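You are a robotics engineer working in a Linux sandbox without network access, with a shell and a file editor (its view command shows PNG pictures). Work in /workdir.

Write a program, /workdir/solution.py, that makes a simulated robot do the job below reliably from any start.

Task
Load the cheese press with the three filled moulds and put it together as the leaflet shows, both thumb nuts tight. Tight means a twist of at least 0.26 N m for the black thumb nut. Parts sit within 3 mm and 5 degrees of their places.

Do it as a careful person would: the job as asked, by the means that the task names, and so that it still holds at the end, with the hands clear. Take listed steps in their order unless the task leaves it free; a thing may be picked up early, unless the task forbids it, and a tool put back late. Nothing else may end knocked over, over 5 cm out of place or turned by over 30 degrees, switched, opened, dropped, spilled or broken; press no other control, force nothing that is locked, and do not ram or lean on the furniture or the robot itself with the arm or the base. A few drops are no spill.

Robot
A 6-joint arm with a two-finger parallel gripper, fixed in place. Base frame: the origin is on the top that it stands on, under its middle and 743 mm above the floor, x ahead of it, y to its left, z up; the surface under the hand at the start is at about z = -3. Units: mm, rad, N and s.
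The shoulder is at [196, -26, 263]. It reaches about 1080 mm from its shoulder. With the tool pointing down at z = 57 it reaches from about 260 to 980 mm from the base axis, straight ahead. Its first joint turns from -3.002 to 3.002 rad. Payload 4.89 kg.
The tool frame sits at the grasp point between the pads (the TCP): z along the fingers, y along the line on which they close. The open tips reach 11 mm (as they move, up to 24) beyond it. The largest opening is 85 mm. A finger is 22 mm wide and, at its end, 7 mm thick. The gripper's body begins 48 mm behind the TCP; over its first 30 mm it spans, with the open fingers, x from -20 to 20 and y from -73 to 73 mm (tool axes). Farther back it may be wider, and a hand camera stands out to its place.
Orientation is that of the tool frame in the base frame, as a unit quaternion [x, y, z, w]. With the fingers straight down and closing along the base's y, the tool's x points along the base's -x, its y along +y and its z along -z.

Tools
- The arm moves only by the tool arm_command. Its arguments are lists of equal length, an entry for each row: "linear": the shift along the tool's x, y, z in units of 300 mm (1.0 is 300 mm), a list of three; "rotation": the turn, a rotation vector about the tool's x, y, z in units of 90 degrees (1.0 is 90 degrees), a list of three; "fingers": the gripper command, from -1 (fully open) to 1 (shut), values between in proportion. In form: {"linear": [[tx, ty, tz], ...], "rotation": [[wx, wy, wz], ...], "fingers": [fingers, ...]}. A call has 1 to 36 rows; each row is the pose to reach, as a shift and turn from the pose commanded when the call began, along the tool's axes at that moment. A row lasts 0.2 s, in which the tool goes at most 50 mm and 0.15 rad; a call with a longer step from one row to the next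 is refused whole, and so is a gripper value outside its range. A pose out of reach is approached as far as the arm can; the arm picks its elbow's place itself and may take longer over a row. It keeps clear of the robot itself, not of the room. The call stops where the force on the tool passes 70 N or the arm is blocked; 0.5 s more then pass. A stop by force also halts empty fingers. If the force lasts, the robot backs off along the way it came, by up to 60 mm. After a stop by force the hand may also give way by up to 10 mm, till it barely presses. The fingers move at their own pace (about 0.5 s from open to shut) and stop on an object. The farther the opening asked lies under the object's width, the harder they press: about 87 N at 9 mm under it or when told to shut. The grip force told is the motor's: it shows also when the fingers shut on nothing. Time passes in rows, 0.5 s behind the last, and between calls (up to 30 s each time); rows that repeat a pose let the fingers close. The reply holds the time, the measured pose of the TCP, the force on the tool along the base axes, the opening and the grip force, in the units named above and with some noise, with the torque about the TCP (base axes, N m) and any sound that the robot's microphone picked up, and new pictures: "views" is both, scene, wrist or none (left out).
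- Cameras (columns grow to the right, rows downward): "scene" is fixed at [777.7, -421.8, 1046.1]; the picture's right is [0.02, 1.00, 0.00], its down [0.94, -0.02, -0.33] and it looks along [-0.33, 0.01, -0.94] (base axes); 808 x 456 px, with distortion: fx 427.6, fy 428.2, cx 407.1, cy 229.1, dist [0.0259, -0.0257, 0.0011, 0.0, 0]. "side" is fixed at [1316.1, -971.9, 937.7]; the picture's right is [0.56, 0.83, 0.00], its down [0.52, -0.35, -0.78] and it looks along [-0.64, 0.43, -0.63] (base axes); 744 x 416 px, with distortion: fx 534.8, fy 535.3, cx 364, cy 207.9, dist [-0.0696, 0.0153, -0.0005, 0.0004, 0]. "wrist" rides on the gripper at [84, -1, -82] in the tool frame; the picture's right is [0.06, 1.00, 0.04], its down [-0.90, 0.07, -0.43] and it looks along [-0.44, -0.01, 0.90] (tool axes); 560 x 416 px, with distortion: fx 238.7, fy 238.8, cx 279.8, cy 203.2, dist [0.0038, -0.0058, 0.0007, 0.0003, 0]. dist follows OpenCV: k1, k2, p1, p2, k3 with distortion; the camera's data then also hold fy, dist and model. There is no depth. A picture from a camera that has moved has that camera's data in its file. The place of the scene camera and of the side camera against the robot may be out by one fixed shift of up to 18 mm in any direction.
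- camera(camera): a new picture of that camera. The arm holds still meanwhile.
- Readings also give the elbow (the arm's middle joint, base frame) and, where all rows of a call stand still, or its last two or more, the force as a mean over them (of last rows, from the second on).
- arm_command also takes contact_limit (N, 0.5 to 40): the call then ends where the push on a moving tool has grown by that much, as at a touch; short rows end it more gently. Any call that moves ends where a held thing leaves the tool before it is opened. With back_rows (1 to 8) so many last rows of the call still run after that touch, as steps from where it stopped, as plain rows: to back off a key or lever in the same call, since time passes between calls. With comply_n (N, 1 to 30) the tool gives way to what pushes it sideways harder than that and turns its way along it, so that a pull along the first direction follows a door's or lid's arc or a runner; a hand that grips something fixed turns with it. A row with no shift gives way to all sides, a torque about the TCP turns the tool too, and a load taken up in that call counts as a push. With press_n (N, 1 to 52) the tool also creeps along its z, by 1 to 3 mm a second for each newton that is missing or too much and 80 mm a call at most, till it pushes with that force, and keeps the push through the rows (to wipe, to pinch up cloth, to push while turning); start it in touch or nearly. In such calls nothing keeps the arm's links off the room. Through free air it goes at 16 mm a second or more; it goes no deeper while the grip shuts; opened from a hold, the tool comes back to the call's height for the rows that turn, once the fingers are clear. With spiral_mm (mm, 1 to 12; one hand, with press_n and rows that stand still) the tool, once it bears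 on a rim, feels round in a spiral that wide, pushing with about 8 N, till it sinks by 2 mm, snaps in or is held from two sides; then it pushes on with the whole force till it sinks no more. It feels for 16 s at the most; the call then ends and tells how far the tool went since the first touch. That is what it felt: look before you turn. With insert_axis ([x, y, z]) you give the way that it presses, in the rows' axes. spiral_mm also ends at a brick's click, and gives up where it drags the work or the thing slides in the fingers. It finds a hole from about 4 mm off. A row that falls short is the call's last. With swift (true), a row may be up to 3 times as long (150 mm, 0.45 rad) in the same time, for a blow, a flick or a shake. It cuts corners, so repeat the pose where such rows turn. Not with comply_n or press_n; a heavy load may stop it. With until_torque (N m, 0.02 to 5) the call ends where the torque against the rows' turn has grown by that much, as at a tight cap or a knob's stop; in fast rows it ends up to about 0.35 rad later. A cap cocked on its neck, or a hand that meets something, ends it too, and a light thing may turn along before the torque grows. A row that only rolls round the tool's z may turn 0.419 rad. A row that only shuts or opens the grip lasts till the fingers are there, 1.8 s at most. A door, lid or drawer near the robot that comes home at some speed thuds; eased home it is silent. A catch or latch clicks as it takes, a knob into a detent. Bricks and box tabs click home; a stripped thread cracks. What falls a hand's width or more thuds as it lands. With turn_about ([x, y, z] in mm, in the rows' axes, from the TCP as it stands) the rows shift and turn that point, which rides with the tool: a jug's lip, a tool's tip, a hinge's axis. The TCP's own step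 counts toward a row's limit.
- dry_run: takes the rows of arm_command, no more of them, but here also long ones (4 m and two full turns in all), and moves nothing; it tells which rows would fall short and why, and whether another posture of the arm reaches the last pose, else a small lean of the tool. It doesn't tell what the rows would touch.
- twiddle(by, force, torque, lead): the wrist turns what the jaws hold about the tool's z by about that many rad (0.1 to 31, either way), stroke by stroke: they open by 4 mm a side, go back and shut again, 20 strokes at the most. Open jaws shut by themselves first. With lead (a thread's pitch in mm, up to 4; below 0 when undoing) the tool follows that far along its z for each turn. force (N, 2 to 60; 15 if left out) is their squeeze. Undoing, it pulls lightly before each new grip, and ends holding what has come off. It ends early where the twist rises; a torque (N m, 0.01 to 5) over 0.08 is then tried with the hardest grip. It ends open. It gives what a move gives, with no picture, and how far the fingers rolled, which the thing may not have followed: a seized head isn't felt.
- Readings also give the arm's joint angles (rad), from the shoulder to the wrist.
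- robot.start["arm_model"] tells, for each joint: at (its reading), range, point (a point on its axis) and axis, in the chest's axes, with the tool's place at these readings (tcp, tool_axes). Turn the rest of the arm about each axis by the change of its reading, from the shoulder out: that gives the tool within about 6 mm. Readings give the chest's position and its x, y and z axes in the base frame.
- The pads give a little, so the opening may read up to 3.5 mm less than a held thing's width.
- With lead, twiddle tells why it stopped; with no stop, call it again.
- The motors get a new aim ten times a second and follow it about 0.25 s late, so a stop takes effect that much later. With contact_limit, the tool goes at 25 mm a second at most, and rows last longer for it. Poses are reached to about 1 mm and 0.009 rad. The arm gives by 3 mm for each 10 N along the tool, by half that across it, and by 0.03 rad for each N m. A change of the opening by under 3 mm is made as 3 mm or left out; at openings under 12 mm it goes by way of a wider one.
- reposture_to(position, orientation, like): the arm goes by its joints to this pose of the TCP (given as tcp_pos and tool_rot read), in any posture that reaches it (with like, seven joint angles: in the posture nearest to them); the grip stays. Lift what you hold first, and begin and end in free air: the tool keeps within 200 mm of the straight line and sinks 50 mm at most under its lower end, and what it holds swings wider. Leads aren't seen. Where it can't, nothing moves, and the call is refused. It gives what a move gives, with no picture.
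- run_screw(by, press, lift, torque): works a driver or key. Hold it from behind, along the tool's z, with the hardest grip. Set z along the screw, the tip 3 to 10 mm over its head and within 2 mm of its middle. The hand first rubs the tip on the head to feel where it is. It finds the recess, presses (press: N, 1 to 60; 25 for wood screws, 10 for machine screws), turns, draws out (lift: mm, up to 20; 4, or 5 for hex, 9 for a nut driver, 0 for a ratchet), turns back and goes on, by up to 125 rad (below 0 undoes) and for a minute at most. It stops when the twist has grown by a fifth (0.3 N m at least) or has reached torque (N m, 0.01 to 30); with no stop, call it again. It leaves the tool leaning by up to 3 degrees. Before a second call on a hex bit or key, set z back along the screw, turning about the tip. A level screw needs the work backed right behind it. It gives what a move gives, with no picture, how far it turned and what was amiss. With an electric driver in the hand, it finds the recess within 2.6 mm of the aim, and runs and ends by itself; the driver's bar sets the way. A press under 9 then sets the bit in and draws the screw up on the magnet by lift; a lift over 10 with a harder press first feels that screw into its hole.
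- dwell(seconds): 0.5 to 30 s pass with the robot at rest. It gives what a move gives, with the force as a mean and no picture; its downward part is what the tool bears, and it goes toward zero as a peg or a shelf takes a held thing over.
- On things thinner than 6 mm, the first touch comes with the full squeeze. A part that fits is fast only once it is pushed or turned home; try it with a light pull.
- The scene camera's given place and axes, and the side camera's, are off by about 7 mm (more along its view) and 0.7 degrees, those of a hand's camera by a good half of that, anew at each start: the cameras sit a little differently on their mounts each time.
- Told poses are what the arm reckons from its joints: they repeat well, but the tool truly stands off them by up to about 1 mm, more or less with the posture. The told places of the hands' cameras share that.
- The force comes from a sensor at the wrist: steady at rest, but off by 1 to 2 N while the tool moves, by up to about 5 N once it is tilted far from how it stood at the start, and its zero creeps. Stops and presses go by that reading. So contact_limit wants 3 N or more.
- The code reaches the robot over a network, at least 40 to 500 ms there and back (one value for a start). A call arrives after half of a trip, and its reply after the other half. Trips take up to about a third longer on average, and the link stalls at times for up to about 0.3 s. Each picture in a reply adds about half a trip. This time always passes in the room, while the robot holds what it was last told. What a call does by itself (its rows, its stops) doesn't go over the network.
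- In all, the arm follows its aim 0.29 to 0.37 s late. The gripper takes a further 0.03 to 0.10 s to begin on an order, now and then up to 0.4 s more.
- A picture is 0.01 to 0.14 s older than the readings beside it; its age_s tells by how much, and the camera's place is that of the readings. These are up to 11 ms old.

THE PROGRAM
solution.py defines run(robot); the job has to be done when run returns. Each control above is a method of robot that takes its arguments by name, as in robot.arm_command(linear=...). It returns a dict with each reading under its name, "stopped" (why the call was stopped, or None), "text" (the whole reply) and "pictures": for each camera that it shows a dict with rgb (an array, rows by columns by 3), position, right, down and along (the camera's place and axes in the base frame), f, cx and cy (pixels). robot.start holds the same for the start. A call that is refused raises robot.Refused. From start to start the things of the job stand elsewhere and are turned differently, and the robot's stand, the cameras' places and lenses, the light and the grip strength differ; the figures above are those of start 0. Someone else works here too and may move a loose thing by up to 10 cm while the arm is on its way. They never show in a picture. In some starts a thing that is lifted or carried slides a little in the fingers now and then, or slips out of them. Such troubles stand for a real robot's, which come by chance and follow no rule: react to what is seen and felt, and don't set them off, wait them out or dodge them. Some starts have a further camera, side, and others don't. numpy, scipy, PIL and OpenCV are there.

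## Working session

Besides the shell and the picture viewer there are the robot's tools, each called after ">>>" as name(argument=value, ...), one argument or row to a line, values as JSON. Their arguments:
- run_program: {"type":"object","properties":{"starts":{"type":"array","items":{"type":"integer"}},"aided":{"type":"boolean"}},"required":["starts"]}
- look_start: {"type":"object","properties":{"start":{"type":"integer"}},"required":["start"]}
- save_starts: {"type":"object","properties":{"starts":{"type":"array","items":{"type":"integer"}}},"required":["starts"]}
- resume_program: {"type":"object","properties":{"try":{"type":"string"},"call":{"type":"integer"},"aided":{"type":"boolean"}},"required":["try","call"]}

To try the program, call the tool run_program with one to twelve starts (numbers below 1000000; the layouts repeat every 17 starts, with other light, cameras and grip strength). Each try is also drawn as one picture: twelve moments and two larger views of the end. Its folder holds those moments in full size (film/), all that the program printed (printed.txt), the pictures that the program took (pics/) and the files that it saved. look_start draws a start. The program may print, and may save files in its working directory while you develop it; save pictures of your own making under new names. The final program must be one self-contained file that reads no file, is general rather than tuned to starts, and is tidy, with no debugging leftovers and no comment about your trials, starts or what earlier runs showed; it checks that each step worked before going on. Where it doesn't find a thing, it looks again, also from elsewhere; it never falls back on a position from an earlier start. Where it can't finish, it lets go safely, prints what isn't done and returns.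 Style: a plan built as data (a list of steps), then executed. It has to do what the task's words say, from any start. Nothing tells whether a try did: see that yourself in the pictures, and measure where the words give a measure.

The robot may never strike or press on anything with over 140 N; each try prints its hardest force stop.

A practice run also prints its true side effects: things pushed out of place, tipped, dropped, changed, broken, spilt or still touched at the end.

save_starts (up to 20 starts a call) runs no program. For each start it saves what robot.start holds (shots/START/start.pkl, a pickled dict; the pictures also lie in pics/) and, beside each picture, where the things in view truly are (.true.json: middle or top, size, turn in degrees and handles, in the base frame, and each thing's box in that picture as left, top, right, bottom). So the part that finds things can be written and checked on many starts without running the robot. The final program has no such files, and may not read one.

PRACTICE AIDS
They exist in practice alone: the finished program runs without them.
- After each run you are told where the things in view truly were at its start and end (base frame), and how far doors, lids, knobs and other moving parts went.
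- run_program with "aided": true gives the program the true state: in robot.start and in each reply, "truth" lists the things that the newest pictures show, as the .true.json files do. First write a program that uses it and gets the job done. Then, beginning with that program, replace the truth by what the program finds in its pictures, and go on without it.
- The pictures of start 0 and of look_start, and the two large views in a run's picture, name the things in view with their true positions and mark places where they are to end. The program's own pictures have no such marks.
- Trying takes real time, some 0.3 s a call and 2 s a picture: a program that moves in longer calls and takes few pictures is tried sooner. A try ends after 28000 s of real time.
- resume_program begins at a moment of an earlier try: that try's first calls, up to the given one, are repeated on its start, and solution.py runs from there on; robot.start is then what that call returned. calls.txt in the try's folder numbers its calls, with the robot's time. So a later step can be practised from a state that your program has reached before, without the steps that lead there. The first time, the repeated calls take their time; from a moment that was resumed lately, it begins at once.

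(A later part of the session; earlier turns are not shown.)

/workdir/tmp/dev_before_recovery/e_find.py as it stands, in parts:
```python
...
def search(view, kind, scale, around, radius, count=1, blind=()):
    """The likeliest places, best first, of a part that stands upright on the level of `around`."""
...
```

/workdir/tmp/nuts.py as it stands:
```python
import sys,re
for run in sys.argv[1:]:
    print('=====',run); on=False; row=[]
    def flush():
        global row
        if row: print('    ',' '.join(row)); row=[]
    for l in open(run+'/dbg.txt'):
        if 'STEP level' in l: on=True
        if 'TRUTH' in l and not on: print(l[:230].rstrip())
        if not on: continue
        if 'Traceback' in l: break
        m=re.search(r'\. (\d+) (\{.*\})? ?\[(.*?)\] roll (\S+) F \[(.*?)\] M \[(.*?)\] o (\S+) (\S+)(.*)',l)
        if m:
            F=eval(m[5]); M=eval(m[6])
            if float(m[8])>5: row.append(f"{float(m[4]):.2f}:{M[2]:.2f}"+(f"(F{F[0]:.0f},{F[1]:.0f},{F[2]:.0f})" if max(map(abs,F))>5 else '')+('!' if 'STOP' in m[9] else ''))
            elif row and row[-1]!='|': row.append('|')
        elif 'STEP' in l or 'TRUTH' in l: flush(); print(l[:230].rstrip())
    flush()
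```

>>> run_program(
  starts=[2,3,4,5,6,7,9,10,11,12],
  aided=true,
)

```text
start 2: the program ran to its end; ended at 3608 s after 1510 calls; force stops 0; side effects: press mould on the floor; picture: runs/019_start2/film.png
truly, at the start (base frame, mm): cheese press base middle [567.0, -455.0, 82.0], turned 168.0 degrees; filled cheese mould middle [517.0, -805.0, 33.0], turned -145.0 degrees; blue follower middle [591.0, -786.0, 22.0], turned 71.0 degrees; filled cheese mould middle [532.0, -709.0, 33.0], turned -58.0 degrees; blue follower middle [534.0, -632.0, 22.0], turned 1.0 degrees; filled cheese mould middle [706.0, -738.0, 29.0], turned 55.0 degrees; blue follower middle [581.0, -667.0, 22.0], turned 100.0 degrees; wooden press bar middle [569.0, -119.0, 25.0], turned 10.0 degrees; steel top bar middle [549.0, -61.0, 20.0], turned 10.0 degrees; white drip block middle [578.0, -198.0, 16.0], turned 14.0 degrees; red spring middle [334.0, 83.0, 15.0], turned 134.0 degrees; red spring middle [420.0, -1.0, 23.0], turned 105.0 degrees; black thumb nut middle [546.0, 24.0, 20.0], turned -13.0 degrees; black thumb nut middle [608.0, 10.0, 20.0], turned -146.0 degrees; press parts board middle [555.0, -102.0, 9.0], turned 104.0 degrees
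truly, at the end (base frame, mm): cheese press base middle [567.0, -455.0, 82.0], turned 168.0 degrees; filled cheese mould middle [635.0, -469.0, 47.0], turned -108.0 degrees; blue follower middle [590.0, -786.0, 22.0], turned 71.0 degrees; filled cheese mould middle [568.0, -455.0, 47.0], turned -98.0 degrees; blue follower middle [534.0, -631.0, 22.0], turned 1.0 degrees; filled cheese mould middle [564.0, -430.0, -716.0], turned -29.0 degrees; blue follower middle [578.0, -672.0, 22.0], turned 100.0 degrees; wooden press bar middle [569.0, -119.0, 25.0], turned 10.0 degrees; steel top bar middle [549.0, -61.0, 20.0], turned 10.0 degrees; white drip block middle [567.0, -455.0, 18.0], turned -11.0 degrees; red spring middle [334.0, 83.0, 15.0], turned 134.0 degrees; red spring middle [420.0, -1.0, 23.0], turned 105.0 degrees; black thumb nut middle [546.0, 24.0, 20.0], turned -13.0 degrees; black thumb nut middle [608.0, 10.0, 20.0], turned -146.0 degrees; cheese press leaflet middle [241.0, -465.0, 125.0], turned 78.0 degrees
Stopped: the arm was stopped on its way (None). Not done: fit mould, fit follower, fit follower, fit follower, fit wooden bar, fit spring, fit spring, fit steel bar, fit thumb nut, run down thumb nut, fit thumb nut, run down thumb nut, level thumb nut, tighten thumb nut, tighten thumb nut, tighten thumb nut, tighten thumb nut, stand back.

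start 3: the program ran to its end; ended at 1457 s after 768 calls; force stops 0; side effects: none; picture: runs/019_start3/film.png
truly, at the start (base frame, mm): cheese press base middle [524.0, -297.0, 87.0], turned -54.0 degrees; filled cheese mould middle [201.0, -513.0, 35.0], turned 161.0 degrees; blue follower middle [204.0, -577.0, 23.0], turned 73.0 degrees; filled cheese mould middle [275.0, -496.0, 35.0], turned 76.0 degrees; blue follower middle [295.0, -640.0, 19.0], turned -102.0 degrees; filled cheese mould middle [302.0, -392.0, 35.0], turned 28.0 degrees; blue follower middle [430.0, -517.0, 19.0], turned 59.0 degrees; wooden press bar middle [705.0, -123.0, 26.0], turned -50.0 degrees; steel top bar middle [756.0, -81.0, 21.0], turned -50.0 degrees; white drip block middle [643.0, -160.0, 17.0], turned -50.0 degrees; red spring middle [758.0, 175.0, 16.0], turned -145.0 degrees; red spring middle [856.0, -57.0, 24.0], turned 158.0 degrees; black thumb nut middle [718.0, 36.0, 21.0], turned -171.0 degrees; black thumb nut middle [862.0, -129.0, 21.0], turned -120.0 degrees; steel curd tray middle [267.0, -486.0, 4.0], turned 38.0 degrees; cheese press leaflet middle [395.0, -4.0, 122.0], turned 52.0 degrees
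truly, at the end (base frame, mm): cheese press base middle [524.0, -297.0, 87.0], turned -52.0 degrees; filled cheese mould middle [479.0, -240.0, 50.0], turned -103.0 degrees; blue follower middle [480.0, -240.0, 85.0], turned 18.0 degrees; filled cheese mould middle [569.0, -355.0, 50.0], turned 85.0 degrees; blue follower middle [569.0, -354.0, 85.0], turned 45.0 degrees; filled cheese mould middle [524.0, -297.0, 50.0], turned 56.0 degrees; blue follower middle [524.0, -297.0, 85.0], turned 78.0 degrees; wooden press bar middle [524.0, -297.0, 114.0], turned -52.0 degrees; steel top bar middle [525.0, -296.0, 160.0], turned -52.0 degrees; white drip block middle [525.0, -298.0, 19.0], turned -52.0 degrees; red spring middle [605.0, -401.0, 139.0], turned -107.0 degrees; red spring middle [446.0, -194.0, 140.0], turned 177.0 degrees; black thumb nut middle [604.0, -401.0, 177.0], turned 108.0 degrees; black thumb nut middle [444.0, -194.0, 178.0], turned -1.0 degrees; steel curd tray middle [267.0, -486.0, 4.0], turned 38.0 degrees
The press is loaded and put together, and both thumb nuts are tight.

start 4: the program ran to its end; ended at 1360 s after 707 calls; force stops 0; side effects: none; picture: runs/019_start4/film.png
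truly, at the start (base frame, mm): cheese press base middle [571.0, -294.0, 83.0], turned -159.0 degrees; filled cheese mould middle [543.0, -711.0, 34.0], turned 2.0 degrees; blue follower middle [615.0, -684.0, 23.0], turned 104.0 degrees; filled cheese mould middle [536.0, -628.0, 34.0], turned -77.0 degrees; blue follower middle [612.0, -545.0, 23.0], turned -76.0 degrees; filled cheese mould middle [533.0, -529.0, 34.0], turned 59.0 degrees; blue follower middle [728.0, -597.0, 19.0], turned 131.0 degrees; wooden press bar middle [539.0, -61.0, 26.0], turned 11.0 degrees; steel top bar middle [537.0, 3.0, 21.0], turned 8.0 degrees; white drip block middle [557.0, -138.0, 17.0], turned 9.0 degrees; red spring middle [378.0, -116.0, 16.0], turned -179.0 degrees; red spring middle [501.0, 38.0, 24.0], turned -28.0 degrees; black thumb nut middle [532.0, 115.0, 13.0], turned -150.0 degrees; black thumb nut middle [615.0, 105.0, 21.0], turned 25.0 degrees; press parts board middle [543.0, -40.0, 10.0], turned 99.0 degrees; cheese press leaflet middle [261.0, -355.0, 131.0], turned 91.0 degrees
truly, at the end (base frame, mm): cheese press base middle [571.0, -294.0, 83.0], turned -158.0 degrees; filled cheese mould middle [507.0, -320.0, 48.0], turned 27.0 degrees; blue follower middle [571.0, -295.0, 81.0], turned 126.0 degrees; filled cheese mould middle [572.0, -295.0, 48.0], turned -56.0 degrees; blue follower middle [634.0, -269.0, 81.0], turned -60.0 degrees; filled cheese mould middle [634.0, -270.0, 48.0], turned 137.0 degrees; blue follower middle [507.0, -321.0, 81.0], turned -64.0 degrees; wooden press bar middle [570.0, -294.0, 108.0], turned 22.0 degrees; steel top bar middle [570.0, -295.0, 152.0], turned 22.0 degrees; white drip block middle [571.0,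 -294.0, 19.0], turned 22.0 degrees; red spring middle [683.0, -249.0, 133.0], turned 172.0 degrees; red spring middle [456.0, -340.0, 132.0], turned -61.0 degrees; black thumb nut middle [456.0, -340.0, 167.0], turned -42.0 degrees; black thumb nut middle [685.0, -249.0, 168.0], turned -144.0 degrees; cheese press leaflet middle [261.0, -355.0, 131.0], turned 91.0 degrees
The press is loaded and put together, and both thumb nuts are tight.

start 5: the program ran to its end; ended at 1501 s after 831 calls; force stops 0; side effects: none; picture: runs/019_start5/film.png
truly, at the start (base frame, mm): cheese press base middle [484.0, -494.0, 81.0], turned -101.0 degrees; filled cheese mould middle [400.0, -888.0, 30.0], turned 88.0 degrees; blue follower middle [589.0, -868.0, 14.0], turned -161.0 degrees; filled cheese mould middle [417.0, -817.0, 30.0], turned 136.0 degrees; blue follower middle [595.0, -745.0, 14.0], turned 168.0 degrees; filled cheese mould middle [400.0, -702.0, 30.0], turned -93.0 degrees; blue follower middle [490.0, -782.0, 18.0], turned -97.0 degrees; wooden press bar middle [553.0, -182.0, 21.0], turned -24.0 degrees; steel top bar middle [563.0, -128.0, 16.0], turned -25.0 degrees; white drip block middle [513.0, -266.0, 12.0], turned -16.0 degrees; red spring middle [397.0, 26.0, 11.0], turned -161.0 degrees; red spring middle [549.0, -72.0, 19.0], turned -106.0 degrees; black thumb nut middle [611.0, -48.0, 16.0], turned 32.0 degrees; black thumb nut middle [695.0, -126.0, 16.0], turned -150.0 degrees; press parts board middle [549.0, -168.0, 5.0], turned 70.0 degrees
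truly, at the end (base frame, mm): cheese press base middle [484.0, -494.0, 81.0], turned -101.0 degrees; filled cheese mould middle [498.0, -424.0, 45.0], turned -43.0 degrees; blue follower middle [469.0, -565.0, 80.0], turned 97.0 degrees; filled cheese mould middle [470.0, -565.0, 45.0], turned 68.0 degrees; blue follower middle [484.0, -495.0, 80.0], turned 167.0 degrees; filled cheese mould middle [484.0, -494.0, 45.0], turned -84.0 degrees; blue follower middle [498.0, -424.0, 80.0], turned -69.0 degrees; wooden press bar middle [484.0, -495.0, 108.0], turned -102.0 degrees; steel top bar middle [485.0, -494.0, 154.0], turned -101.0 degrees; white drip block middle [483.0, -495.0, 14.0], turned -101.0 degrees; red spring middle [509.0, -368.0, 134.0], turned 39.0 degrees; red spring middle [458.0, -622.0, 133.0], turned -148.0 degrees; black thumb nut middle [509.0, -367.0, 171.0], turned -23.0 degrees; black thumb nut middle [458.0, -621.0, 171.0], turned 95.0 degrees; cheese press leaflet middle [198.0, -491.0, 123.0], turned 99.0 degrees
The press is loaded and put together, and both thumb nuts are tight.

start 6: the program ran to its end; ended at 1699 s after 867 calls; force stops 0; side effects: press nut was turned back after it was tightened; picture: runs/019_start6/film.png
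truly, at the start (base frame, mm): cheese press base middle [479.0, -541.0, 68.0], turned 107.0 degrees; filled cheese mould middle [556.0, -850.0, 19.0], turned -15.0 degrees; blue follower middle [399.0, -886.0, 12.0], turned -176.0 degrees; filled cheese mould middle [367.0, -838.0, 23.0], turned 42.0 degrees; blue follower middle [453.0, -839.0, 12.0], turned 62.0 degrees; filled cheese mould middle [384.0, -761.0, 23.0], turned -20.0 degrees; blue follower middle [495.0, -785.0, 12.0], turned 67.0 degrees; wooden press bar middle [470.0, -270.0, 15.0], turned 167.0 degrees; steel top bar middle [488.0, -211.0, 10.0], turned 176.0 degrees; white drip block middle [471.0, -341.0, 6.0], turned -7.0 degrees; red spring middle [403.0, -31.0, 5.0], turned -113.0 degrees; red spring middle [416.0, -141.0, 13.0], turned -38.0 degrees; black thumb nut middle [510.0, -66.0, 3.0], turned 94.0 degrees; black thumb nut middle [601.0, -145.0, 10.0], turned 33.0 degrees; cheese press leaflet middle [179.0, -501.0, 119.0], turned 88.0 degrees
truly, at the end (base frame, mm): cheese press base middle [478.0, -537.0, 68.0], turned 97.0 degrees; filled cheese mould middle [470.0, -474.0, 36.0], turned 121.0 degrees; blue follower middle [470.0, -474.0, 67.0], turned 94.0 degrees; filled cheese mould middle [477.0, -537.0, 36.0], turned 29.0 degrees; blue follower middle [485.0, -600.0, 67.0], turned 37.0 degrees; filled cheese mould middle [485.0, -601.0, 36.0], turned -130.0 degrees; blue follower middle [477.0, -537.0, 67.0], turned 65.0 degrees; wooden press bar middle [477.0, -537.0, 93.0], turned 97.0 degrees; steel top bar middle [477.0, -536.0, 133.0], turned -83.0 degrees; white drip block middle [478.0, -537.0, 8.0], turned 97.0 degrees; red spring middle [491.0, -651.0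, 116.0], turned -156.0 degrees; red spring middle [464.0, -421.0, 115.0], turned -45.0 degrees; black thumb nut middle [491.0, -652.0, 149.0], turned -50.0 degrees; black thumb nut middle [464.0, -421.0, 148.0], turned -77.0 degrees; cheese press leaflet middle [179.0, -501.0, 119.0], turned 88.0 degrees
The press is loaded and put together, and both thumb nuts are tight.

start 7: the program ran to its end; ended at 1548 s after 894 calls; force stops 0; side effects: none; picture: runs/019_start7/film.png
truly, at the start (base frame, mm): cheese press base middle [539.0, -330.0, 74.0], turned -6.0 degrees; filled cheese mould middle [526.0, -766.0, 28.0], turned 95.0 degrees; blue follower middle [605.0, -690.0, 17.0], turned 99.0 degrees; filled cheese mould middle [496.0, -699.0, 28.0], turned -115.0 degrees; blue follower middle [709.0, -669.0, 13.0], turned 10.0 degrees; filled cheese mould middle [502.0, -636.0, 28.0], turned 82.0 degrees; blue follower middle [702.0, -590.0, 13.0], turned -51.0 degrees; wooden press bar middle [556.0, -76.0, 20.0], turned -12.0 degrees; steel top bar middle [562.0, -17.0, 15.0], turned 174.0 degrees; white drip block middle [626.0, -158.0, 11.0], turned -4.0 degrees; red spring middle [459.0, -107.0, 18.0], turned -70.0 degrees; red spring middle [566.0, 66.0, 18.0], turned 80.0 degrees; black thumb nut middle [605.0, 36.0, 15.0], turned -179.0 degrees; black thumb nut middle [652.0, 43.0, 15.0], turned -139.0 degrees; cheese press leaflet middle [241.0, -311.0, 121.0], turned 92.0 degrees; press parts board middle [558.0, -55.0, 5.0], turned 84.0 degrees
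truly, at the end (base frame, mm): cheese press base middle [538.0, -330.0, 74.0], turned -7.0 degrees; filled cheese mould middle [474.0, -322.0, 41.0], turned -108.0 degrees; blue follower middle [537.0, -330.0, 72.0], turned 111.0 degrees; filled cheese mould middle [538.0, -330.0, 41.0], turned -101.0 degrees; blue follower middle [474.0, -323.0, 72.0], turned 153.0 degrees; filled cheese mould middle [602.0, -338.0, 41.0], turned 155.0 degrees; blue follower middle [603.0, -338.0, 72.0], turned -48.0 degrees; wooden press bar middle [538.0, -330.0, 98.0], turned -7.0 degrees; steel top bar middle [539.0, -329.0, 139.0], turned 173.0 degrees; white drip block middle [538.0, -330.0, 13.0], turned -7.0 degrees; red spring middle [423.0, -316.0, 121.0], turned 149.0 degrees; red spring middle [654.0, -343.0, 121.0], turned 43.0 degrees; black thumb nut middle [422.0, -316.0, 155.0], turned -132.0 degrees; black thumb nut middle [654.0, -344.0, 154.0], turned -101.0 degrees; cheese press leaflet middle [241.0, -311.0, 121.0], turned 92.0 degrees
The press is loaded and put together, and both thumb nuts are tight.

start 9: the program ran to its end; ended at 1491 s after 754 calls; force stops 0; side effects: press mould was dropped, not set down; press drip was dropped, not set down; press yoke was dropped, not set down; picture: runs/019_start9/film.png
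truly, at the start (base frame, mm): cheese press base middle [505.0, -422.0, 81.0], turned -30.0 degrees; filled cheese mould middle [384.0, -803.0, 32.0], turned 124.0 degrees; blue follower middle [583.0, -810.0, 17.0], turned -157.0 degrees; filled cheese mould middle [378.0, -697.0, 32.0], turned -58.0 degrees; blue follower middle [488.0, -705.0, 21.0], turned -143.0 degrees; filled cheese mould middle [423.0, -622.0, 32.0], turned -104.0 degrees; blue follower middle [597.0, -697.0, 17.0], turned 88.0 degrees; wooden press bar middle [553.0, -120.0, 24.0], turned -12.0 degrees; steel top bar middle [542.0, -61.0, 19.0], turned -7.0 degrees; white drip block middle [452.0, -212.0, 15.0], turned 10.0 degrees; red spring middle [384.0, 86.0, 14.0], turned -149.0 degrees; red spring middle [480.0, -4.0, 22.0], turned 74.0 degrees; black thumb nut middle [614.0, -5.0, 19.0], turned 35.0 degrees; black thumb nut middle [666.0, 13.0, 19.0], turned -91.0 degrees; press parts board middle [544.0, -105.0, 8.0], turned 90.0 degrees; cheese press leaflet middle [187.0, -505.0, 126.0], turned 83.0 degrees
truly, at the end (base frame, mm): cheese press base middle [502.0, -426.0, 81.0], turned -28.0 degrees; filled cheese mould middle [563.0, -458.0, 46.0], turned -165.0 degrees; blue follower middle [562.0, -458.0, 79.0], turned -136.0 degrees; filled cheese mould middle [503.0, -425.0, 46.0], turned -36.0 degrees; blue follower middle [443.0, -394.0, 79.0], turned 124.0 degrees; filled cheese mould middle [443.0, -393.0, 46.0], turned -157.0 degrees; blue follower middle [504.0, -426.0, 79.0], turned 90.0 degrees; wooden press bar middle [503.0, -426.0, 107.0], turned -28.0 degrees; steel top bar middle [542.0, -88.0, 27.0], turned -10.0 degrees; white drip block middle [503.0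, -426.0, 17.0], turned -28.0 degrees; red spring middle [612.0, -485.0, 131.0], turned 163.0 degrees; red spring middle [395.0, -367.0, 131.0], turned -13.0 degrees; black thumb nut middle [614.0, -5.0, 19.0], turned 35.0 degrees; black thumb nut middle [666.0, 13.0, 19.0], turned -91.0 degrees; cheese press leaflet middle [187.0, -505.0, 126.0], turned 83.0 degrees; steel curd tray middle [439.0, -720.0, 3.0], turned 77.0 degrees
Stopped: the steel bar has moved. Not done: fit steel bar, fit thumb nut, run down thumb nut, fit thumb nut, run down thumb nut, level thumb nut, tighten thumb nut, tighten thumb nut, tighten thumb nut, tighten thumb nut, stand back.

start 10: the program ran to its end; ended at 1488 s after 865 calls; force stops 0; side effects: none; picture: runs/019_start10/film.png
truly, at the start (base frame, mm): cheese press base middle [536.0, -328.0, 74.0], turned 169.0 degrees; filled cheese mould middle [565.0, -793.0, 29.0], turned -167.0 degrees; blue follower middle [655.0, -783.0, 19.0], turned -39.0 degrees; filled cheese mould middle [541.0, -738.0, 29.0], turned 157.0 degrees; blue follower middle [645.0, -723.0, 19.0], turned -27.0 degrees; filled cheese mould middle [532.0, -641.0, 29.0], turned 52.0 degrees; blue follower middle [626.0, -642.0, 19.0], turned -175.0 degrees; wooden press bar middle [488.0, -115.0, 21.0], turned 4.0 degrees; steel top bar middle [508.0, -57.0, 16.0], turned -3.0 degrees; white drip block middle [501.0, -185.0, 13.0], turned -3.0 degrees; red spring middle [418.0, 90.0, 12.0], turned -48.0 degrees; red spring middle [479.0, -7.0, 19.0], turned 52.0 degrees; black thumb nut middle [512.0, 19.0, 16.0], turned 81.0 degrees; black thumb nut middle [607.0, -20.0, 16.0], turned -62.0 degrees; cheese press leaflet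 middle [239.0, -364.0, 129.0], turned 100.0 degrees
truly, at the end (base frame, mm): cheese press base middle [537.0, -327.0, 74.0], turned 169.0 degrees; filled cheese mould middle [475.0, -315.0, 41.0], turned -108.0 degrees; blue follower middle [476.0, -315.0, 72.0], turned -108.0 degrees; filled cheese mould middle [537.0, -327.0, 42.0], turned -163.0 degrees; blue follower middle [599.0, -339.0, 72.0], turned -8.0 degrees; filled cheese mould middle [600.0, -339.0, 41.0], turned -109.0 degrees; blue follower middle [537.0, -327.0, 72.0], turned -166.0 degrees; wooden press bar middle [537.0, -327.0, 97.0], turned -11.0 degrees; steel top bar middle [538.0, -327.0, 137.0], turned -11.0 degrees; white drip block middle [537.0, -327.0, 15.0], turned -11.0 degrees; red spring middle [427.0, -305.0, 120.0], turned -8.0 degrees; red spring middle [649.0, -349.0, 119.0], turned 63.0 degrees; black thumb nut middle [426.0, -306.0, 152.0], turned 157.0 degrees; black thumb nut middle [649.0, -349.0, 152.0], turned -74.0 degrees; press parts board middle [506.0, -94.0, 7.0], turned 87.0 degrees
The press is loaded and put together, and both thumb nuts are tight.

start 11: the program ran to its end; ended at 1334 s after 744 calls; force stops 0; side effects: none; picture: runs/019_start11/film.png
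truly, at the start (base frame, mm): cheese press base middle [668.0, -179.0, 79.0], turned 148.0 degrees; filled cheese mould middle [389.0, -307.0, 28.0], turned 88.0 degrees; blue follower middle [386.0, -409.0, 17.0], turned -65.0 degrees; filled cheese mould middle [552.0, -414.0, 24.0], turned -116.0 degrees; blue follower middle [486.0, -329.0, 17.0], turned -46.0 degrees; filled cheese mould middle [427.0, -230.0, 28.0], turned 0.0 degrees; blue follower middle [473.0, -482.0, 13.0], turned -138.0 degrees; wooden press bar middle [865.0, 10.0, 20.0], turned -48.0 degrees; steel top bar middle [897.0, 61.0, 15.0], turned -53.0 degrees; white drip block middle [797.0, -38.0, 11.0], turned -49.0 degrees; red spring middle [897.0, 292.0, 10.0], turned 151.0 degrees; red spring middle [934.0, 145.0, 18.0], turned -143.0 degrees; black thumb nut middle [952.0, 92.0, 15.0], turned 42.0 degrees; black thumb nut middle [1004.0, 48.0, 15.0], turned -64.0 degrees; cheese press leaflet middle [470.0, 104.0, 122.0], turned 32.0 degrees; steel curd tray middle [409.0, -320.0, -1.0], turned 37.0 degrees
truly, at the end (base frame, mm): cheese press base middle [667.0, -178.0, 79.0], turned 148.0 degrees; filled cheese mould middle [727.0, -215.0, 43.0], turned 133.0 degrees; blue follower middle [609.0, -141.0, 77.0], turned 73.0 degrees; filled cheese mould middle [608.0, -141.0, 43.0], turned 152.0 degrees; blue follower middle [727.0, -214.0, 77.0], turned -21.0 degrees; filled cheese mould middle [668.0, -179.0, 43.0], turned 18.0 degrees; blue follower middle [668.0, -178.0, 77.0], turned -109.0 degrees; wooden press bar middle [668.0, -178.0, 105.0], turned -32.0 degrees; steel top bar middle [667.0, -177.0, 149.0], turned -32.0 degrees; white drip block middle [668.0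, -178.0, 13.0], turned -32.0 degrees; red spring middle [561.0, -111.0, 130.0], turned -82.0 degrees; red spring middle [775.0, -245.0, 129.0], turned -87.0 degrees; black thumb nut middle [775.0, -244.0, 166.0], turned 1.0 degrees; black thumb nut middle [560.0, -111.0, 166.0], turned -62.0 degrees; steel curd tray middle [410.0, -320.0, -1.0], turned 37.0 degrees
The press is loaded and put together, and both thumb nuts are tight.

start 12: the program ran to its end; ended at 1479 s after 705 calls; force stops 0; side effects: press spring on the floor; press nut on the floor; picture: runs/019_start12/film.png
truly, at the start (base frame, mm): cheese press base middle [589.0, -185.0, 75.0], turned -22.0 degrees; filled cheese mould middle [267.0, -417.0, 27.0], turned 175.0 degrees; blue follower middle [480.0, -482.0, 12.0], turned 0.0 degrees; filled cheese mould middle [338.0, -347.0, 27.0], turned -71.0 degrees; blue follower middle [336.0, -480.0, 16.0], turned -96.0 degrees; filled cheese mould middle [379.0, -295.0, 27.0], turned 118.0 degrees; blue follower middle [414.0, -548.0, 12.0], turned 8.0 degrees; wooden press bar middle [761.0, 3.0, 19.0], turned -39.0 degrees; steel top bar middle [803.0, 39.0, 14.0], turned -34.0 degrees; white drip block middle [702.0, -85.0, 10.0], turned -48.0 degrees; red spring middle [844.0, 228.0, 9.0], turned -160.0 degrees; red spring middle [785.0, 97.0, 17.0], turned 2.0 degrees; black thumb nut middle [859.0, 65.0, 14.0], turned -137.0 degrees; black thumb nut middle [911.0, 22.0, 14.0], turned -151.0 degrees; cheese press leaflet middle [443.0, 72.0, 118.0], turned 44.0 degrees; press parts board middle [782.0, 5.0, 3.0], turned 58.0 degrees
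truly, at the end (base frame, mm): cheese press base middle [589.0, -185.0, 75.0], turned -22.0 degrees; filled cheese mould middle [526.0, -160.0, 41.0], turned 140.0 degrees; blue follower middle [526.0, -160.0, 74.0], turned 118.0 degrees; filled cheese mould middle [653.0, -210.0, 41.0], turned -44.0 degrees; blue follower middle [590.0, -185.0, 74.0], turned -57.0 degrees; filled cheese mould middle [590.0, -185.0, 41.0], turned 144.0 degrees; blue follower middle [653.0, -210.0, 74.0], turned 53.0 degrees; wooden press bar middle [589.0, -185.0, 101.0], turned -22.0 degrees; steel top bar middle [803.0, 39.0, 14.0], turned -34.0 degrees; white drip block middle [590.0, -185.0, 12.0], turned -22.0 degrees; red spring middle [879.0, 94.0, -738.0], turned 117.0 degrees; red spring middle [703.0, -232.0, 125.0], turned 36.0 degrees; black thumb nut middle [1228.0, 187.0, -732.0], turned -88.0 degrees; black thumb nut middle [913.0, 21.0, 14.0], turned -150.0 degrees
Stopped: the arm was stopped on its way (None). Not done: fit spring, fit steel bar, fit thumb nut, run down thumb nut, fit thumb nut, run down thumb nut, level thumb nut, tighten thumb nut, tighten thumb nut, tighten thumb nut, tighten thumb nut, stand back.
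```

```bash
cd /workdir && cat > tmp/story.py <<'E'
import sys,re
for run in sys.argv[1:]:
    print('==',run,end=''); last=None; step=''
    for l in open(run+'/dbg.txt'):
        m=re.match(r'\[(\d+) (\d+)s\] (.*)',l)
        if not m: continue
        n,t=m[1],m[3]; o=None
        if 'STEP' in t: step=f"\n [{n}] "+t[9:].split(' real')[0]+':'
        elif 'INJECTED: the' in t and 'TROUBLE' not in t: o='DROP'
        elif 'left the tool' in t and 'TROUBLE' not in t: o='SLIP'
        elif t.startswith('suspects'): o='s'
        elif t.startswith('inspect'):
            k=re.search(r'-> .*tilt (\S+) sc (\S+)',t); o='i'+t.split()[1][0]+(f"({float(k[1]):.0f},{k[2]})" if k else '-')
        elif t.startswith('set_down'): o='set'+re.search(r'tilt (\d+)',t)[1]
        elif 'SLIDE' in t: o='slide'
        elif t.startswith('  spiral'): o='sp'
        elif t.startswith('  base False'): o='basemoved'
        elif t.startswith('lowered False'): o='NOTIN'
        elif t.startswith('TROUBLE'):
            msg=' '.join(t.split()[3:])
            if (n,msg)!=last and 'left the tool' not in msg: o=f'<{n} {msg[4:50]}>'
            last=(n,msg)
        elif t.startswith('real'): o='\n '+t; step=''
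        if o: print(step+' '+o,end=''); step=''
    print()
E
python3 tmp/story.py runs/019_* | cut -c1-420
```

```text
== runs/019_start10
 [84] fit mould 68.0: DROP s ih(77,0.92) ia(78,0.93) set40 ia(0,0.96)
 [177] fit follower -68.0: DROP s s s ih(0,0.79)
 [222] fit follower 68.0: DROP s ih(0,0.78)
 [288] fit spring -122.0: DROP s ih(1,0.77) ih(90,0.64)
 [342] fit spring 122.0: ia(89,0.65) <354 fingers met something beside the spring> <356 fingers met something beside the spring> ia(89,0.64) set89 ia(88,0.66) set0 DROP s ih(89,0.67) ia(91,0.68) set0
 [476] fit steel bar 0.0: DROP s ih(2,0.81)
 [521] fit thumb nut -122.0: DROP s ih(180,0.90)
 [581] fit thumb nut 122.0: ia(179,0.88) set95 ia(90,0.63) set0 DROP s ih(51,0.62) ia(52,0.59) set0 NOTIN sp 
 real 2224 cpu 190
== runs/019_start11
 [25] fit drip block 0.0: DROP s ih(0,0.86) slide
 [71] fit mould 0.0: DROP s ih(11,0.92) slide
 [116] fit mould -68.0: ia(11,0.88) slide
 [161] fit follower 0.0: DROP s ih(0,0.75)
 [267] fit spring -122.0: ic(5,0.60)
 [296] fit spring 122.0: DROP s ih(92,0.66) ia(88,0.63) set0
 [386] fit thumb nut -122.0: DROP s ih(1,0.79) ih(90,0.57) ia(89,0.58) set0
 [477] fit thumb nut 122.0: DROP s s s ih(152,0.68) ia(152,0.73) slide set87 ia(91,0.56) <538 fingers met something beside the thumb nut> <540 fingers met something beside the thumb nut> ia(93,0.55) set0 
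 real 1993 cpu 164
== runs/019_start12
 [26] fit drip block 0.0: DROP s ih(0,0.86)
 [70] fit mould 0.0: DROP s ih(0,0.87) slide
 [138] fit mould 68.0: DROP s ih(88,0.86) ia(88,0.87) set0
 [207] fit follower 0.0: DROP s ih(0,0.71)
 [252] fit follower -68.0: DROP s ih(18,0.37) slide
 [299] fit follower 68.0: ia(109,0.67) set44 ia(0,0.78)
 [368] fit spring -122.0: DROP s ih(2,0.81) s s s ih(2,0.79) s s s s s s s s s <423 e is no way to a pose>
 [446] fit spring 122.0: s s s s s s s s s s s s s s s <475 arm was stopped on its way (None)> s s s s s s s s s s s s s s s <507 arm was stopped on its way (None)> s s s s s s s s s s s s s s s <539 arm was stopped on its way (None)> s s s s s s s s s s s s s s s <571 arm was stopped on its way (None)> s s s s s s s s s s s s s s s <602 arm was stopped on its way (None)> s s s s s s s s s s s s s s s <634 arm was st
 real 1553 cpu 157
== runs/019_start2
 [25] fit drip block 0.0: DROP s ih(1,0.88)
 [69] fit mould 0.0: DROP s ih(88,0.91) ia(88,0.92) set0
 [138] fit mould -68.0: DROP s ih(0,0.89)
 [184] fit mould 68.0: DROP s ih- ih- s ih- ih- s ih- ih- s ih- ih- s ih- ih- s ih- ih- s ih- ih- s ih- ih- s ih- ih- s ih- ih- s ih- ih- s ih- ih- s ih- ih- <428 arm was stopped on its way (None)> s ih- ih- s ih- ih- s ih- ih- s ih- ih- s ih- ih- s ih- ih- s ih- ih- s ih- ih- s ih- ih- s ih- ih- <608 arm was stopped on its way (None)> s ih- ih- s ih- ih- s ih- ih- s ih- ih- s ih- ih- s ih- ih- s ih- ih- s ih- ih- s 
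 real 3558 cpu 729
== runs/019_start3
 [64] fit mould -68.0: DROP s ih(88,0.93)
 [110] fit mould 68.0: ia(89,0.92) slide set0 DROP s ih(89,0.94) ia(89,0.92) set0 slide
 [265] fit wooden bar 0.0: DROP s ih(0,0.70)
 [311] fit spring -122.0: slide
 [335] fit spring 122.0: DROP s ih(0,0.73)
 [403] fit thumb nut -122.0: DROP s ih(1,0.74) ih(52,0.64)
 [472] fit thumb nut 122.0: ia(53,0.63) set0 DROP s ih(0,0.64)
 [725] tighten thumb nut -122.0: basemoved 
 real 2331 cpu 150
== runs/019_start4
 [86] fit mould 68.0: SLIP <98 mould has left the fingers> s ih(1,0.88)
 [130] fit follower 0.0: DROP s ih(109,0.68)
 [175] fit follower -68.0: sp
 [196] fit follower 68.0: ia(109,0.69) set0
 [239] fit wooden bar 0.0: basemoved
 [262] fit spring -122.0: DROP s ih(2,0.79) ih(1,0.74) basemoved
 [318] fit spring 122.0: DROP s ih(1,0.74)
 [419] fit thumb nut 122.0: basemoved NOTIN slide sp
 [467] level thumb nut 122.0: basemoved
 [600] tighten thumb nut 122.0: basemoved
 [673] tighten thumb nut -122.0: basemoved 
 real 2441 cpu 96
== runs/019_start5
 [44] fit mould 0.0: DROP s s s ih(0,0.87)
 [130] fit follower 0.0: DROP s s s ih(0,0.80) ih(0,0.81) s ih(0,0.74) ih(0,0.78) s ih(128,0.68)
 [230] fit follower 68.0: ia(128,0.68) set83 ia(109,0.69) SLIP s ih(0,0.78)
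 [303] fit wooden bar 0.0: DROP s ih(2,0.73)
 [349] fit spring -122.0: DROP s ih(0,0.78) basemoved
 [397] fit spring 122.0: DROP s ih(90,0.68) ia(89,0.68) set0
 [467] fit steel bar 0.0: SLIP <479 steel bar has left the fingers> s ih(3,0.79)
 [511] fit thumb nut -122.0: DROP s ih(3,0.77) ih(30,0.45)
 [579] fit thumb nut 122.0: ia(51,0.63) set0 basemoved
 [771] tighten thumb nut 122.0: basemoved
 [789] tighten thumb nut -122.0: basemoved
 [804] tighten thumb nut 122.0: basemoved 
 real 2308 cpu 174
== runs/019_start6
 [25] fit drip block 0.0: sp basemoved
 [45] fit mould 0.0: sp NOTIN basemoved sp
 [73] fit mould -68.0: DROP s ih(89,0.90) ia(89,0.91) set0 basemoved
 [186] fit follower -68.0: sp
 [207] fit follower 68.0: DROP s ih(0,0.75)
 [274] fit spring -122.0: DROP s ih(1,0.78) ih(0,0.75)
 [328] fit spring 122.0: DROP s ih(0,0.75) sp
 [393] fit thumb nut -122.0: DROP s ih(179,0.72)
 [453] fit thumb nut 122.0: ia(179,0.73) set94 ia(89,0.62) <487 thumb nut has moved> <489 thumb nut has moved> ia(89,0.62) <502 thumb nut has moved> <504 thumb nut has moved> ia(90,0.63) set0 DROP s ih(179,0.78) ia(179,0.76) set95 ia(3,0.38) <588 thumb nut has moved> <590 thumb nut has moved> ia(15,0.37) <603 thumb nut has moved> <605 thumb nut has moved> ia(90,0.51) set0 SLIP s ih(1,0.72) NOTIN sp NOTIN <687 thumb n
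 [745] level thumb nut 122.0: basemoved
 [821] tighten thumb nut 122.0: basemoved
 [835] tighten thumb nut -122.0: basemoved 
 real 2480 cpu 223
== runs/019_start7
 [44] fit mould 0.0: DROP s ih(88,0.87)
 [109] fit mould 68.0: ia(88,0.93) set0 SLIP <144 mould has left the fingers> s ih(0,0.93)
 [197] fit follower -68.0: DROP s ih(0,0.81)
 [263] fit wooden bar 0.0: DROP s ih(3,0.80)
 [309] fit spring -122.0: DROP s ih(86,0.61)
 [355] fit spring 122.0: ia(88,0.62) set53 ia(90,0.63) set0 DROP s ih- ih(88,0.66) ia(90,0.60) set0
 [478] fit steel bar 0.0: DROP s ih(4,0.75) ia(4,0.77) ic(7,0.68) <536 steel bar does not sit in its place> ia(6,0.66)
 [563] fit thumb nut -122.0: DROP s ih(0,0.75) 
 real 2449 cpu 158
== runs/019_start9
 [25] fit drip block 0.0: DROP s ih(0,0.85)
 [69] fit mould 0.0: DROP s ih(0,0.90)
 [114] fit mould -68.0: DROP s ih(0,0.88)
 [159] fit mould 68.0: DROP s ih(89,0.94) ia(91,0.94) set0
 [227] fit follower 0.0: DROP s ih(1,0.73) ih(109,0.65)
 [280] fit follower -68.0: DROP s s s ih(0,0.71)
 [325] fit follower 68.0: ia(109,0.63) set0 DROP s ih(108,0.67) ia(108,0.67) set0
 [417] fit wooden bar 0.0: basemoved sp sp sp sp sp basemoved ic(4,0.63) <459 wooden bar does not sit in its place> ia(4,0.65) basemoved
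 [510] fit spring 122.0: DROP s ih(90,0.63) ia(90,0.64) set0
 [579] fit steel bar 0.0: DROP s s s s s ih(3,0.45) s ih- s s ih(13,0.50) ia(26,0.61) <649 fingers met something beside the steel bar> <651 fingers met something beside the steel bar> ia(38,0.73) <665 fingers met something beside the steel bar> <667 fingers met something beside the steel bar> ia(49,0.54) <680 steel bar has moved> <682 steel bar has moved> ia(49,0.66) <695 steel bar has moved> <697 steel bar has moved
 real 1855 cpu 265
```

```bash
cd /workdir && python3 tmp/nuts.py runs/019_start6 | sed 's/(F[^)]*)//g' | cut -c1-900; grep -h "press yaw\|STEP tighten\|  base " runs/019_start6/dbg.txt | tail -32 | cut -c1-100
```

```text
===== runs/019_start6
[745 1535s] === STEP level thumb nut 122.0 real 2133
     -2.82:0.01 1.72:-0.39! 0.60:-0.05 | -2.82:0.03 2.88:0.08 | -2.83:0.00 -0.87:-0.08!
[766 1586s] === STEP tighten thumb nut -122.0 real 2231
     -2.83:0.00 -2.83:0.01 -2.81:0.08 -2.80:0.10 -2.77:0.12 -2.72:0.09 -2.65:0.10 -2.59:0.13 -2.53:0.13 -2.48:0.13 -2.41:0.13 -2.36:0.13 -2.29:0.12 -2.23:0.12 -2.17:0.14 -2.12:0.16 -2.05:0.14 -1.99:0.14 -1.94:0.17 -1.88:0.13 -1.81:0.17 -1.76:0.16 -1.69:0.15 -1.64:0.15 -1.58:0.16 -1.52:0.18 -1.46:0.17 -1.40:0.17 -1.33:0.20 -1.32:0.18 -1.29:0.17 -1.27:0.18 -1.22:0.18 -1.16:0.18 -1.10:0.15 -1.03:0.17 -0.98:0.19 -0.91:0.23 -0.90:0.19 -0.87:0.20 -0.85:0.15 -0.83:0.15 -0.81:0.18 -0.76:0.17 -0.69:0.19 -0.63:0.21 -0.61:0.21 -0.59:0.20 -0.57:0.25 -0.57:0.76 |
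[821 1641s] === STEP tighten thumb nut 122.0 real 2392
     -2.83:-0.02 -2.83:-0.21 -2.82:0.43 -2.81:0.99 |
[835 1660s] === STEP tighten thumb nut -122.0 real 2421
     -2.82:0.01 -2.82:-0.01 -2.82:0.38 -2.81:0.81 |
[849 1678s] === STEP tighten thumb nut 122.0 real 2451
     -2.83:0.18 -2.83:-0.13 -2.82:-0.02 -2.81:0.80 |
[860 1693s] === STEP stand back 0.0 real 2476
[200 407s]   base True d [-0.06 -0.16  0.  ] r [ 0.    0.   -0.08] sc 0.00 [0.54, 0.54]
[207 435s]   base True d [-0.16 -0.18 -0.  ] r [ 0.  0. -0.] sc 0.00 [0.49, 0.49]
[247 507s]   base True d [0.17 0.21 0.  ] r [0.   0.   0.02] sc 0.00 [0.58, 0.58]
[253 518s]   base True d [ 0.17 -0.02 -0.  ] r [0.   0.   0.03] sc 0.00 [0.58, 0.58]
[267 539s]   base True d [-0.06 -0.26 -0.  ] r [0.   0.   0.01] sc 0.00 [0.69, 0.69]
[274 554s]   base True d [ 0.1  -0.45 -0.  ] r [ 0.    0.   -0.01] sc 0.00 [0.47, 0.47]
[321 635s]   base True d [ 0.22 -0.28  0.  ] r [0.   0.   0.03] sc 0.00 [0.58, 0.58]
[328 649s]   base True d [-0.06  0.2  -0.  ] r [ 0.    0.   -0.02] sc 0.00 [0.54, 0.54]
[367 710s]   base True d [-0.22  0.35 -0.  ] r [ 0.    0.   -0.01] sc 0.00 [0.64, 0.63]
[373 724s]   base True d [-0.24  0.26  0.  ] r [0.   0.   0.02] sc 0.00 [0.62, 0.62]
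[387 744s]   base True d [ 0.17 -0.51  0.  ] r [ 0.    0.   -0.03] sc 0.00 [0.7, 0.7]
[393 756s]   base True d [-0.02 -0.04  0.  ] r [ 0.    0.   -0.01] sc 0.00 [0.67, 0.67]
[432 828s]   base True d [0.17 0.   0.  ] r [ 0.    0.   -0.01] sc 0.00 [0.58, 0.59]
[670 1351s]   base True d [-0.32  0.33 -0.  ] r [ 0.    0.   -0.07] sc 0.00 [0.65, 0.65]
[678 1378s]   base True d [-0.03  0.06  0.  ] r [ 0.    0.   -0.08] sc 0.00 [0.64, 0.64]
[718 1479s]   base False d [-7.49  2.52  0.  ] r [ 0.    0.   -6.03] sc 0.00 [0.17, 0.39]
[720 1481s]   base False d [ 0.65 -0.37 -0.  ] r [ 0.    0.   -1.07] sc 0.00 [0.32, 0.33]
[722 1482s]   base False d [ 0.52 -0.28 -0.  ] r [ 0.    0.   -0.94] sc 0.00 [0.32, 0.36]
[724 1484s]   base False d [ 1.39 -0.48  0.  ] r [ 0.    0.   -0.94] sc 0.00 [0.32, 0.32]
[756 1560s]   base False d [ 0.41 -2.14 -0.  ] r [ 0.    0.   -0.42] sc 0.00 [0.51, 0.51]
[758 1562s]   base True d [ 0.06  0.04 -0.  ] r [0. 0. 0.] sc 0.00 [0.52, 0.52]
[766 1586s] === STEP tighten thumb nut -122.0 real 2231
[821 1641s] === STEP tighten thumb nut 122.0 real 2392
[825 1648s]   base False d [-0.94  1.52  0.  ] r [0.   0.   0.25] sc 0.00 [0.54, 0.54]
[827 1650s]   base True d [ 0.02 -0.07  0.  ] r [ 0.  0. -0.] sc 0.00 [0.55, 0.55]
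[832 1656s]   press yaw -0.07 0.54
[835 1660s] === STEP tighten thumb nut -122.0 real 2421
[839 1665s]   base False d [ 1.4  -1.34 -0.  ] r [ 0.    0.   -0.39] sc 0.00 [0.53, 0.53]
[841 1667s]   base True d [-0.16  0.01 -0.  ] r [0.   0.   0.03] sc 0.00 [0.52, 0.53]
[846 1673s]   press yaw -0.06 0.57
[849 1678s] === STEP tighten thumb nut 122.0 real 2451
[853 1682s]   base True d [-0.44  0.42  0.  ] r [ 0.    0.   -0.05] sc 0.00 [0.54, 0.54]
```

```bash
cd /workdir && cat > tmp/seg.py <<'E'
import sys,re
a,b=int(sys.argv[2]),int(sys.argv[3])
for l in open('runs/'+sys.argv[1]+'/dbg.txt'):
    m=re.match(r'\[(\d+) (\d+)s\] (.*)',l)
    if m and a<=int(m[1])<=b:
        t=re.sub(r'\s+',' ',m[3]).replace(', ',',').replace("'contact_limit'",'cl').replace('stopped in row ','r').replace('the push on the tool','push')
        if not t.startswith('TROUBLE in') or len(sys.argv)>4 or True: print(m[1],t[:190])
E
python3 tmp/seg.py 019_start6 33 62; grep -m4 "calib\|plate" runs/019_start6/dbg.txt
```

```text
33  shows reach_for drip block 0.84
34  . 2 [451.2,-338.6,21.0] roll 2.293 F [0.3,0.1,0.5] M [-0.01,-0.07,0.03] o 57.1 45.8 
36  . 6 [450.8,-338.2,86.0] roll 2.293 F [0.1,-0.1,-0.8] M [-0.01,0.01,-0.01] o 57.1 45.9 
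37  hold True 
37 held drip block [20.2 -0. 23. ] yaw 180.0 tilt 179.8 sc 0.92 seen d [-0.02 -0.01 0.43] r [ 0. -0.08 -0.01] sc 0.81
38  . 29 [485.2,-560.8,48.5] roll 0.154 F [0.0,0.0,-0.5] M [0.0,-0.02,0.0] o 56.8 46.1 
39  hold True 
39  base True d [ 0.19 0.06 -0. ] r [ 0. 0. -0.04] sc 0.00 [0.59,0.59]
40  . 3 [485.2,-560.7,36.8] roll 0.154 F [0.2,0.0,-0.6] M [-0.02,0.0,0.03] o 56.8 46.1 
41  . 24 {cl: 7} [485.1,-560.4,25.9] roll 0.152 F [-0.1,0.2,0.5] M [0.15,0.02,0.02] o 56.8 46.2 STOP r17: the force on the tool changed by as much as was asked 
42  . 2 {'press_n': 8,'spiral_mm': 2.5} [488.0,-556.5,22.4] roll 0.171 F [-4.3,1.7,9.5] M [-0.68,0.0,-0.27] o 56.8 46.9 ['the tool went since the first touch: [3.1,4.1,-3.0]']
42  spiral -> 9.6
42 lowered True drip block [ 3.53 -4.93 -0.4 ] F [-0.52 -0.08 6.99]
43  . 2 [488.0,-556.3,22.4] roll 0.169 F [0.3,-0.1,-0.3] M [0.03,0.06,-0.02] o 67.2 0.0 
44  . 3 [489.5,-556.2,63.3] roll 0.162 F [0.1,0.2,-0.2] M [-0.03,0.03,0.01] o 67.2 0.0 
45  base False d [ 5.52 -2.9 -0. ] r [ 0. 0. -0.68] sc 0.00 [0.15,0.44]
45  sits True d [-0.11 1.16 -0.81] r [ 0. 0. -0.1] sc 0.47
45 === STEP fit mould 0.0 real 182
45  grip mould 30.3 lean -20 w 47 open 65 depth 28 slack 11.3
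45  grip mould 0.1 lean 0 w 47 open 65 depth 28 slack 11.3
45  grip mould 0.0 lean 0 w 47 open 65 depth 28 slack 11.3
45  grip mould 0.0 lean 0 w 47 open 65 depth 28 slack 11.3
46  . 13 [356.1,-850.0,192.9] roll 0.178 F [0.1,-0.1,-0.3] M [0.05,-0.01,-0.01] o 85.1 0.1 
47 scan + ['mould [ 383.7 -762.2 -3.5] yaw 0.0 tilt 0.0 sc 0.90','mould [ 366.9 -838. -5. ] yaw 0.0 tilt 0.0 sc 0.78','follower [ 494.1 -786.1 -3.8] yaw 0.0 tilt 0.0 sc 0.79','follower [ 452.6 
47  grip mould 0.0 lean 0 w 47 open 65 depth 28 slack 11.3
48  . 3 [366.7,-838.1,109.3] roll 0.204 F [0.1,0.0,0.3] M [0.03,0.0,-0.01] o 85.1 0.2 
49  shows close_in mould 0.66
49 approach mould [ 367.2 -837.9 -5.5] yaw 0.0 tilt 0.0 sc 0.66
49  grip mould 0.0 lean 0 w 47 open 65 depth 28 slack 11.3
50  . 3 [367.4,-837.9,87.3] roll 0.204 F [-0.3,-0.2,0.5] M [0.03,-0.05,-0.01] o 65.2 0.0 
51  shows reach_for mould 0.71
52  . 16 {cl: 6} [367.3,-838.0,43.8] roll 0.204 F [0.2,0.1,0.6] M [-0.01,0.03,0.01] o 65.2 0.1 
53  shows reach_for mould 0.68
54  . 2 [367.3,-837.7,43.9] roll 0.202 F [0.4,-0.3,0.5] M [0.0,0.07,0.01] o 47.3 22.8 
56  . 6 [367.5,-838.0,108.4] roll 0.202 F [0.2,0.1,-0.8] M [0.0,0.01,-0.01] o 47.3 22.3 
57  hold True 
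57 held mould [ 0.1 -0. 49.8] yaw 89.8 tilt 179.9 sc 0.66 seen d [-0.09 0.01 0.04] r [ 0. -0.03 0. ] sc 0.69
58  . 17 [484.1,-544.2,87.1] roll 0.522 F [0.4,0.0,-0.3] M [0.0,0.07,0.02] o 47.3 22.5 
59  hold True 
59  base True d [-0.32 0.45 -0. ] r [ 0. 0. -0.05] sc 0.00 [0.58,0.57]
60  . 3 [484.1,-544.5,75.1] roll 0.522 F [0.3,-0.1,0.1] M [0.02,0.06,0.0] o 47.3 22.2 
61  . 14 {cl: 5} [484.1,-544.0,67.0] roll 0.522 F [0.1,-0.3,0.9] M [0.03,0.01,0.02] o 47.3 22.1 STOP r12: the force on the tool changed by as much as was asked 
62  . 2 {'press_n': 8,'spiral_mm': 2.5} [482.6,-544.6,66.8] roll 0.543 F [-0.8,-2.7,8.3] M [-0.13,-0.08,-0.06] o 47.3 22.2 ['the tool went since the first touch: [-1.5,-0.3,-0.1]']
62  spiral -> 28.0
62 lowered False mould [-0.83 1.8 10.01] F [-0.59 0.25 7.45]
[12 25s] calib 0.61 press base [ 478.7 -541.6  -13.3] yaw 107.4 tilt 0.0 sc 0.00 276.1 [-2.89  3.59 -0.07] [-0.45 -0.07  0.29]
[20 40s] calib 0.53 press base [ 478.7 -541.5  -11. ] yaw 107.4 tilt 0.0 sc 0.00 274.3 [-3.37  5.01  0.07] [-0.36  0.02  0.26]
[23 50s] plate 0.03702874453357907 seen -1.499984637120404
[23 50s] calib 0.52 press base [ 478.7 -541.5   -9.4] yaw 107.4 tilt 0.0 sc 0.00 273.3 [-3.15  5.74 -0.5 ] [-0.34 -0.02  0.24]
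```

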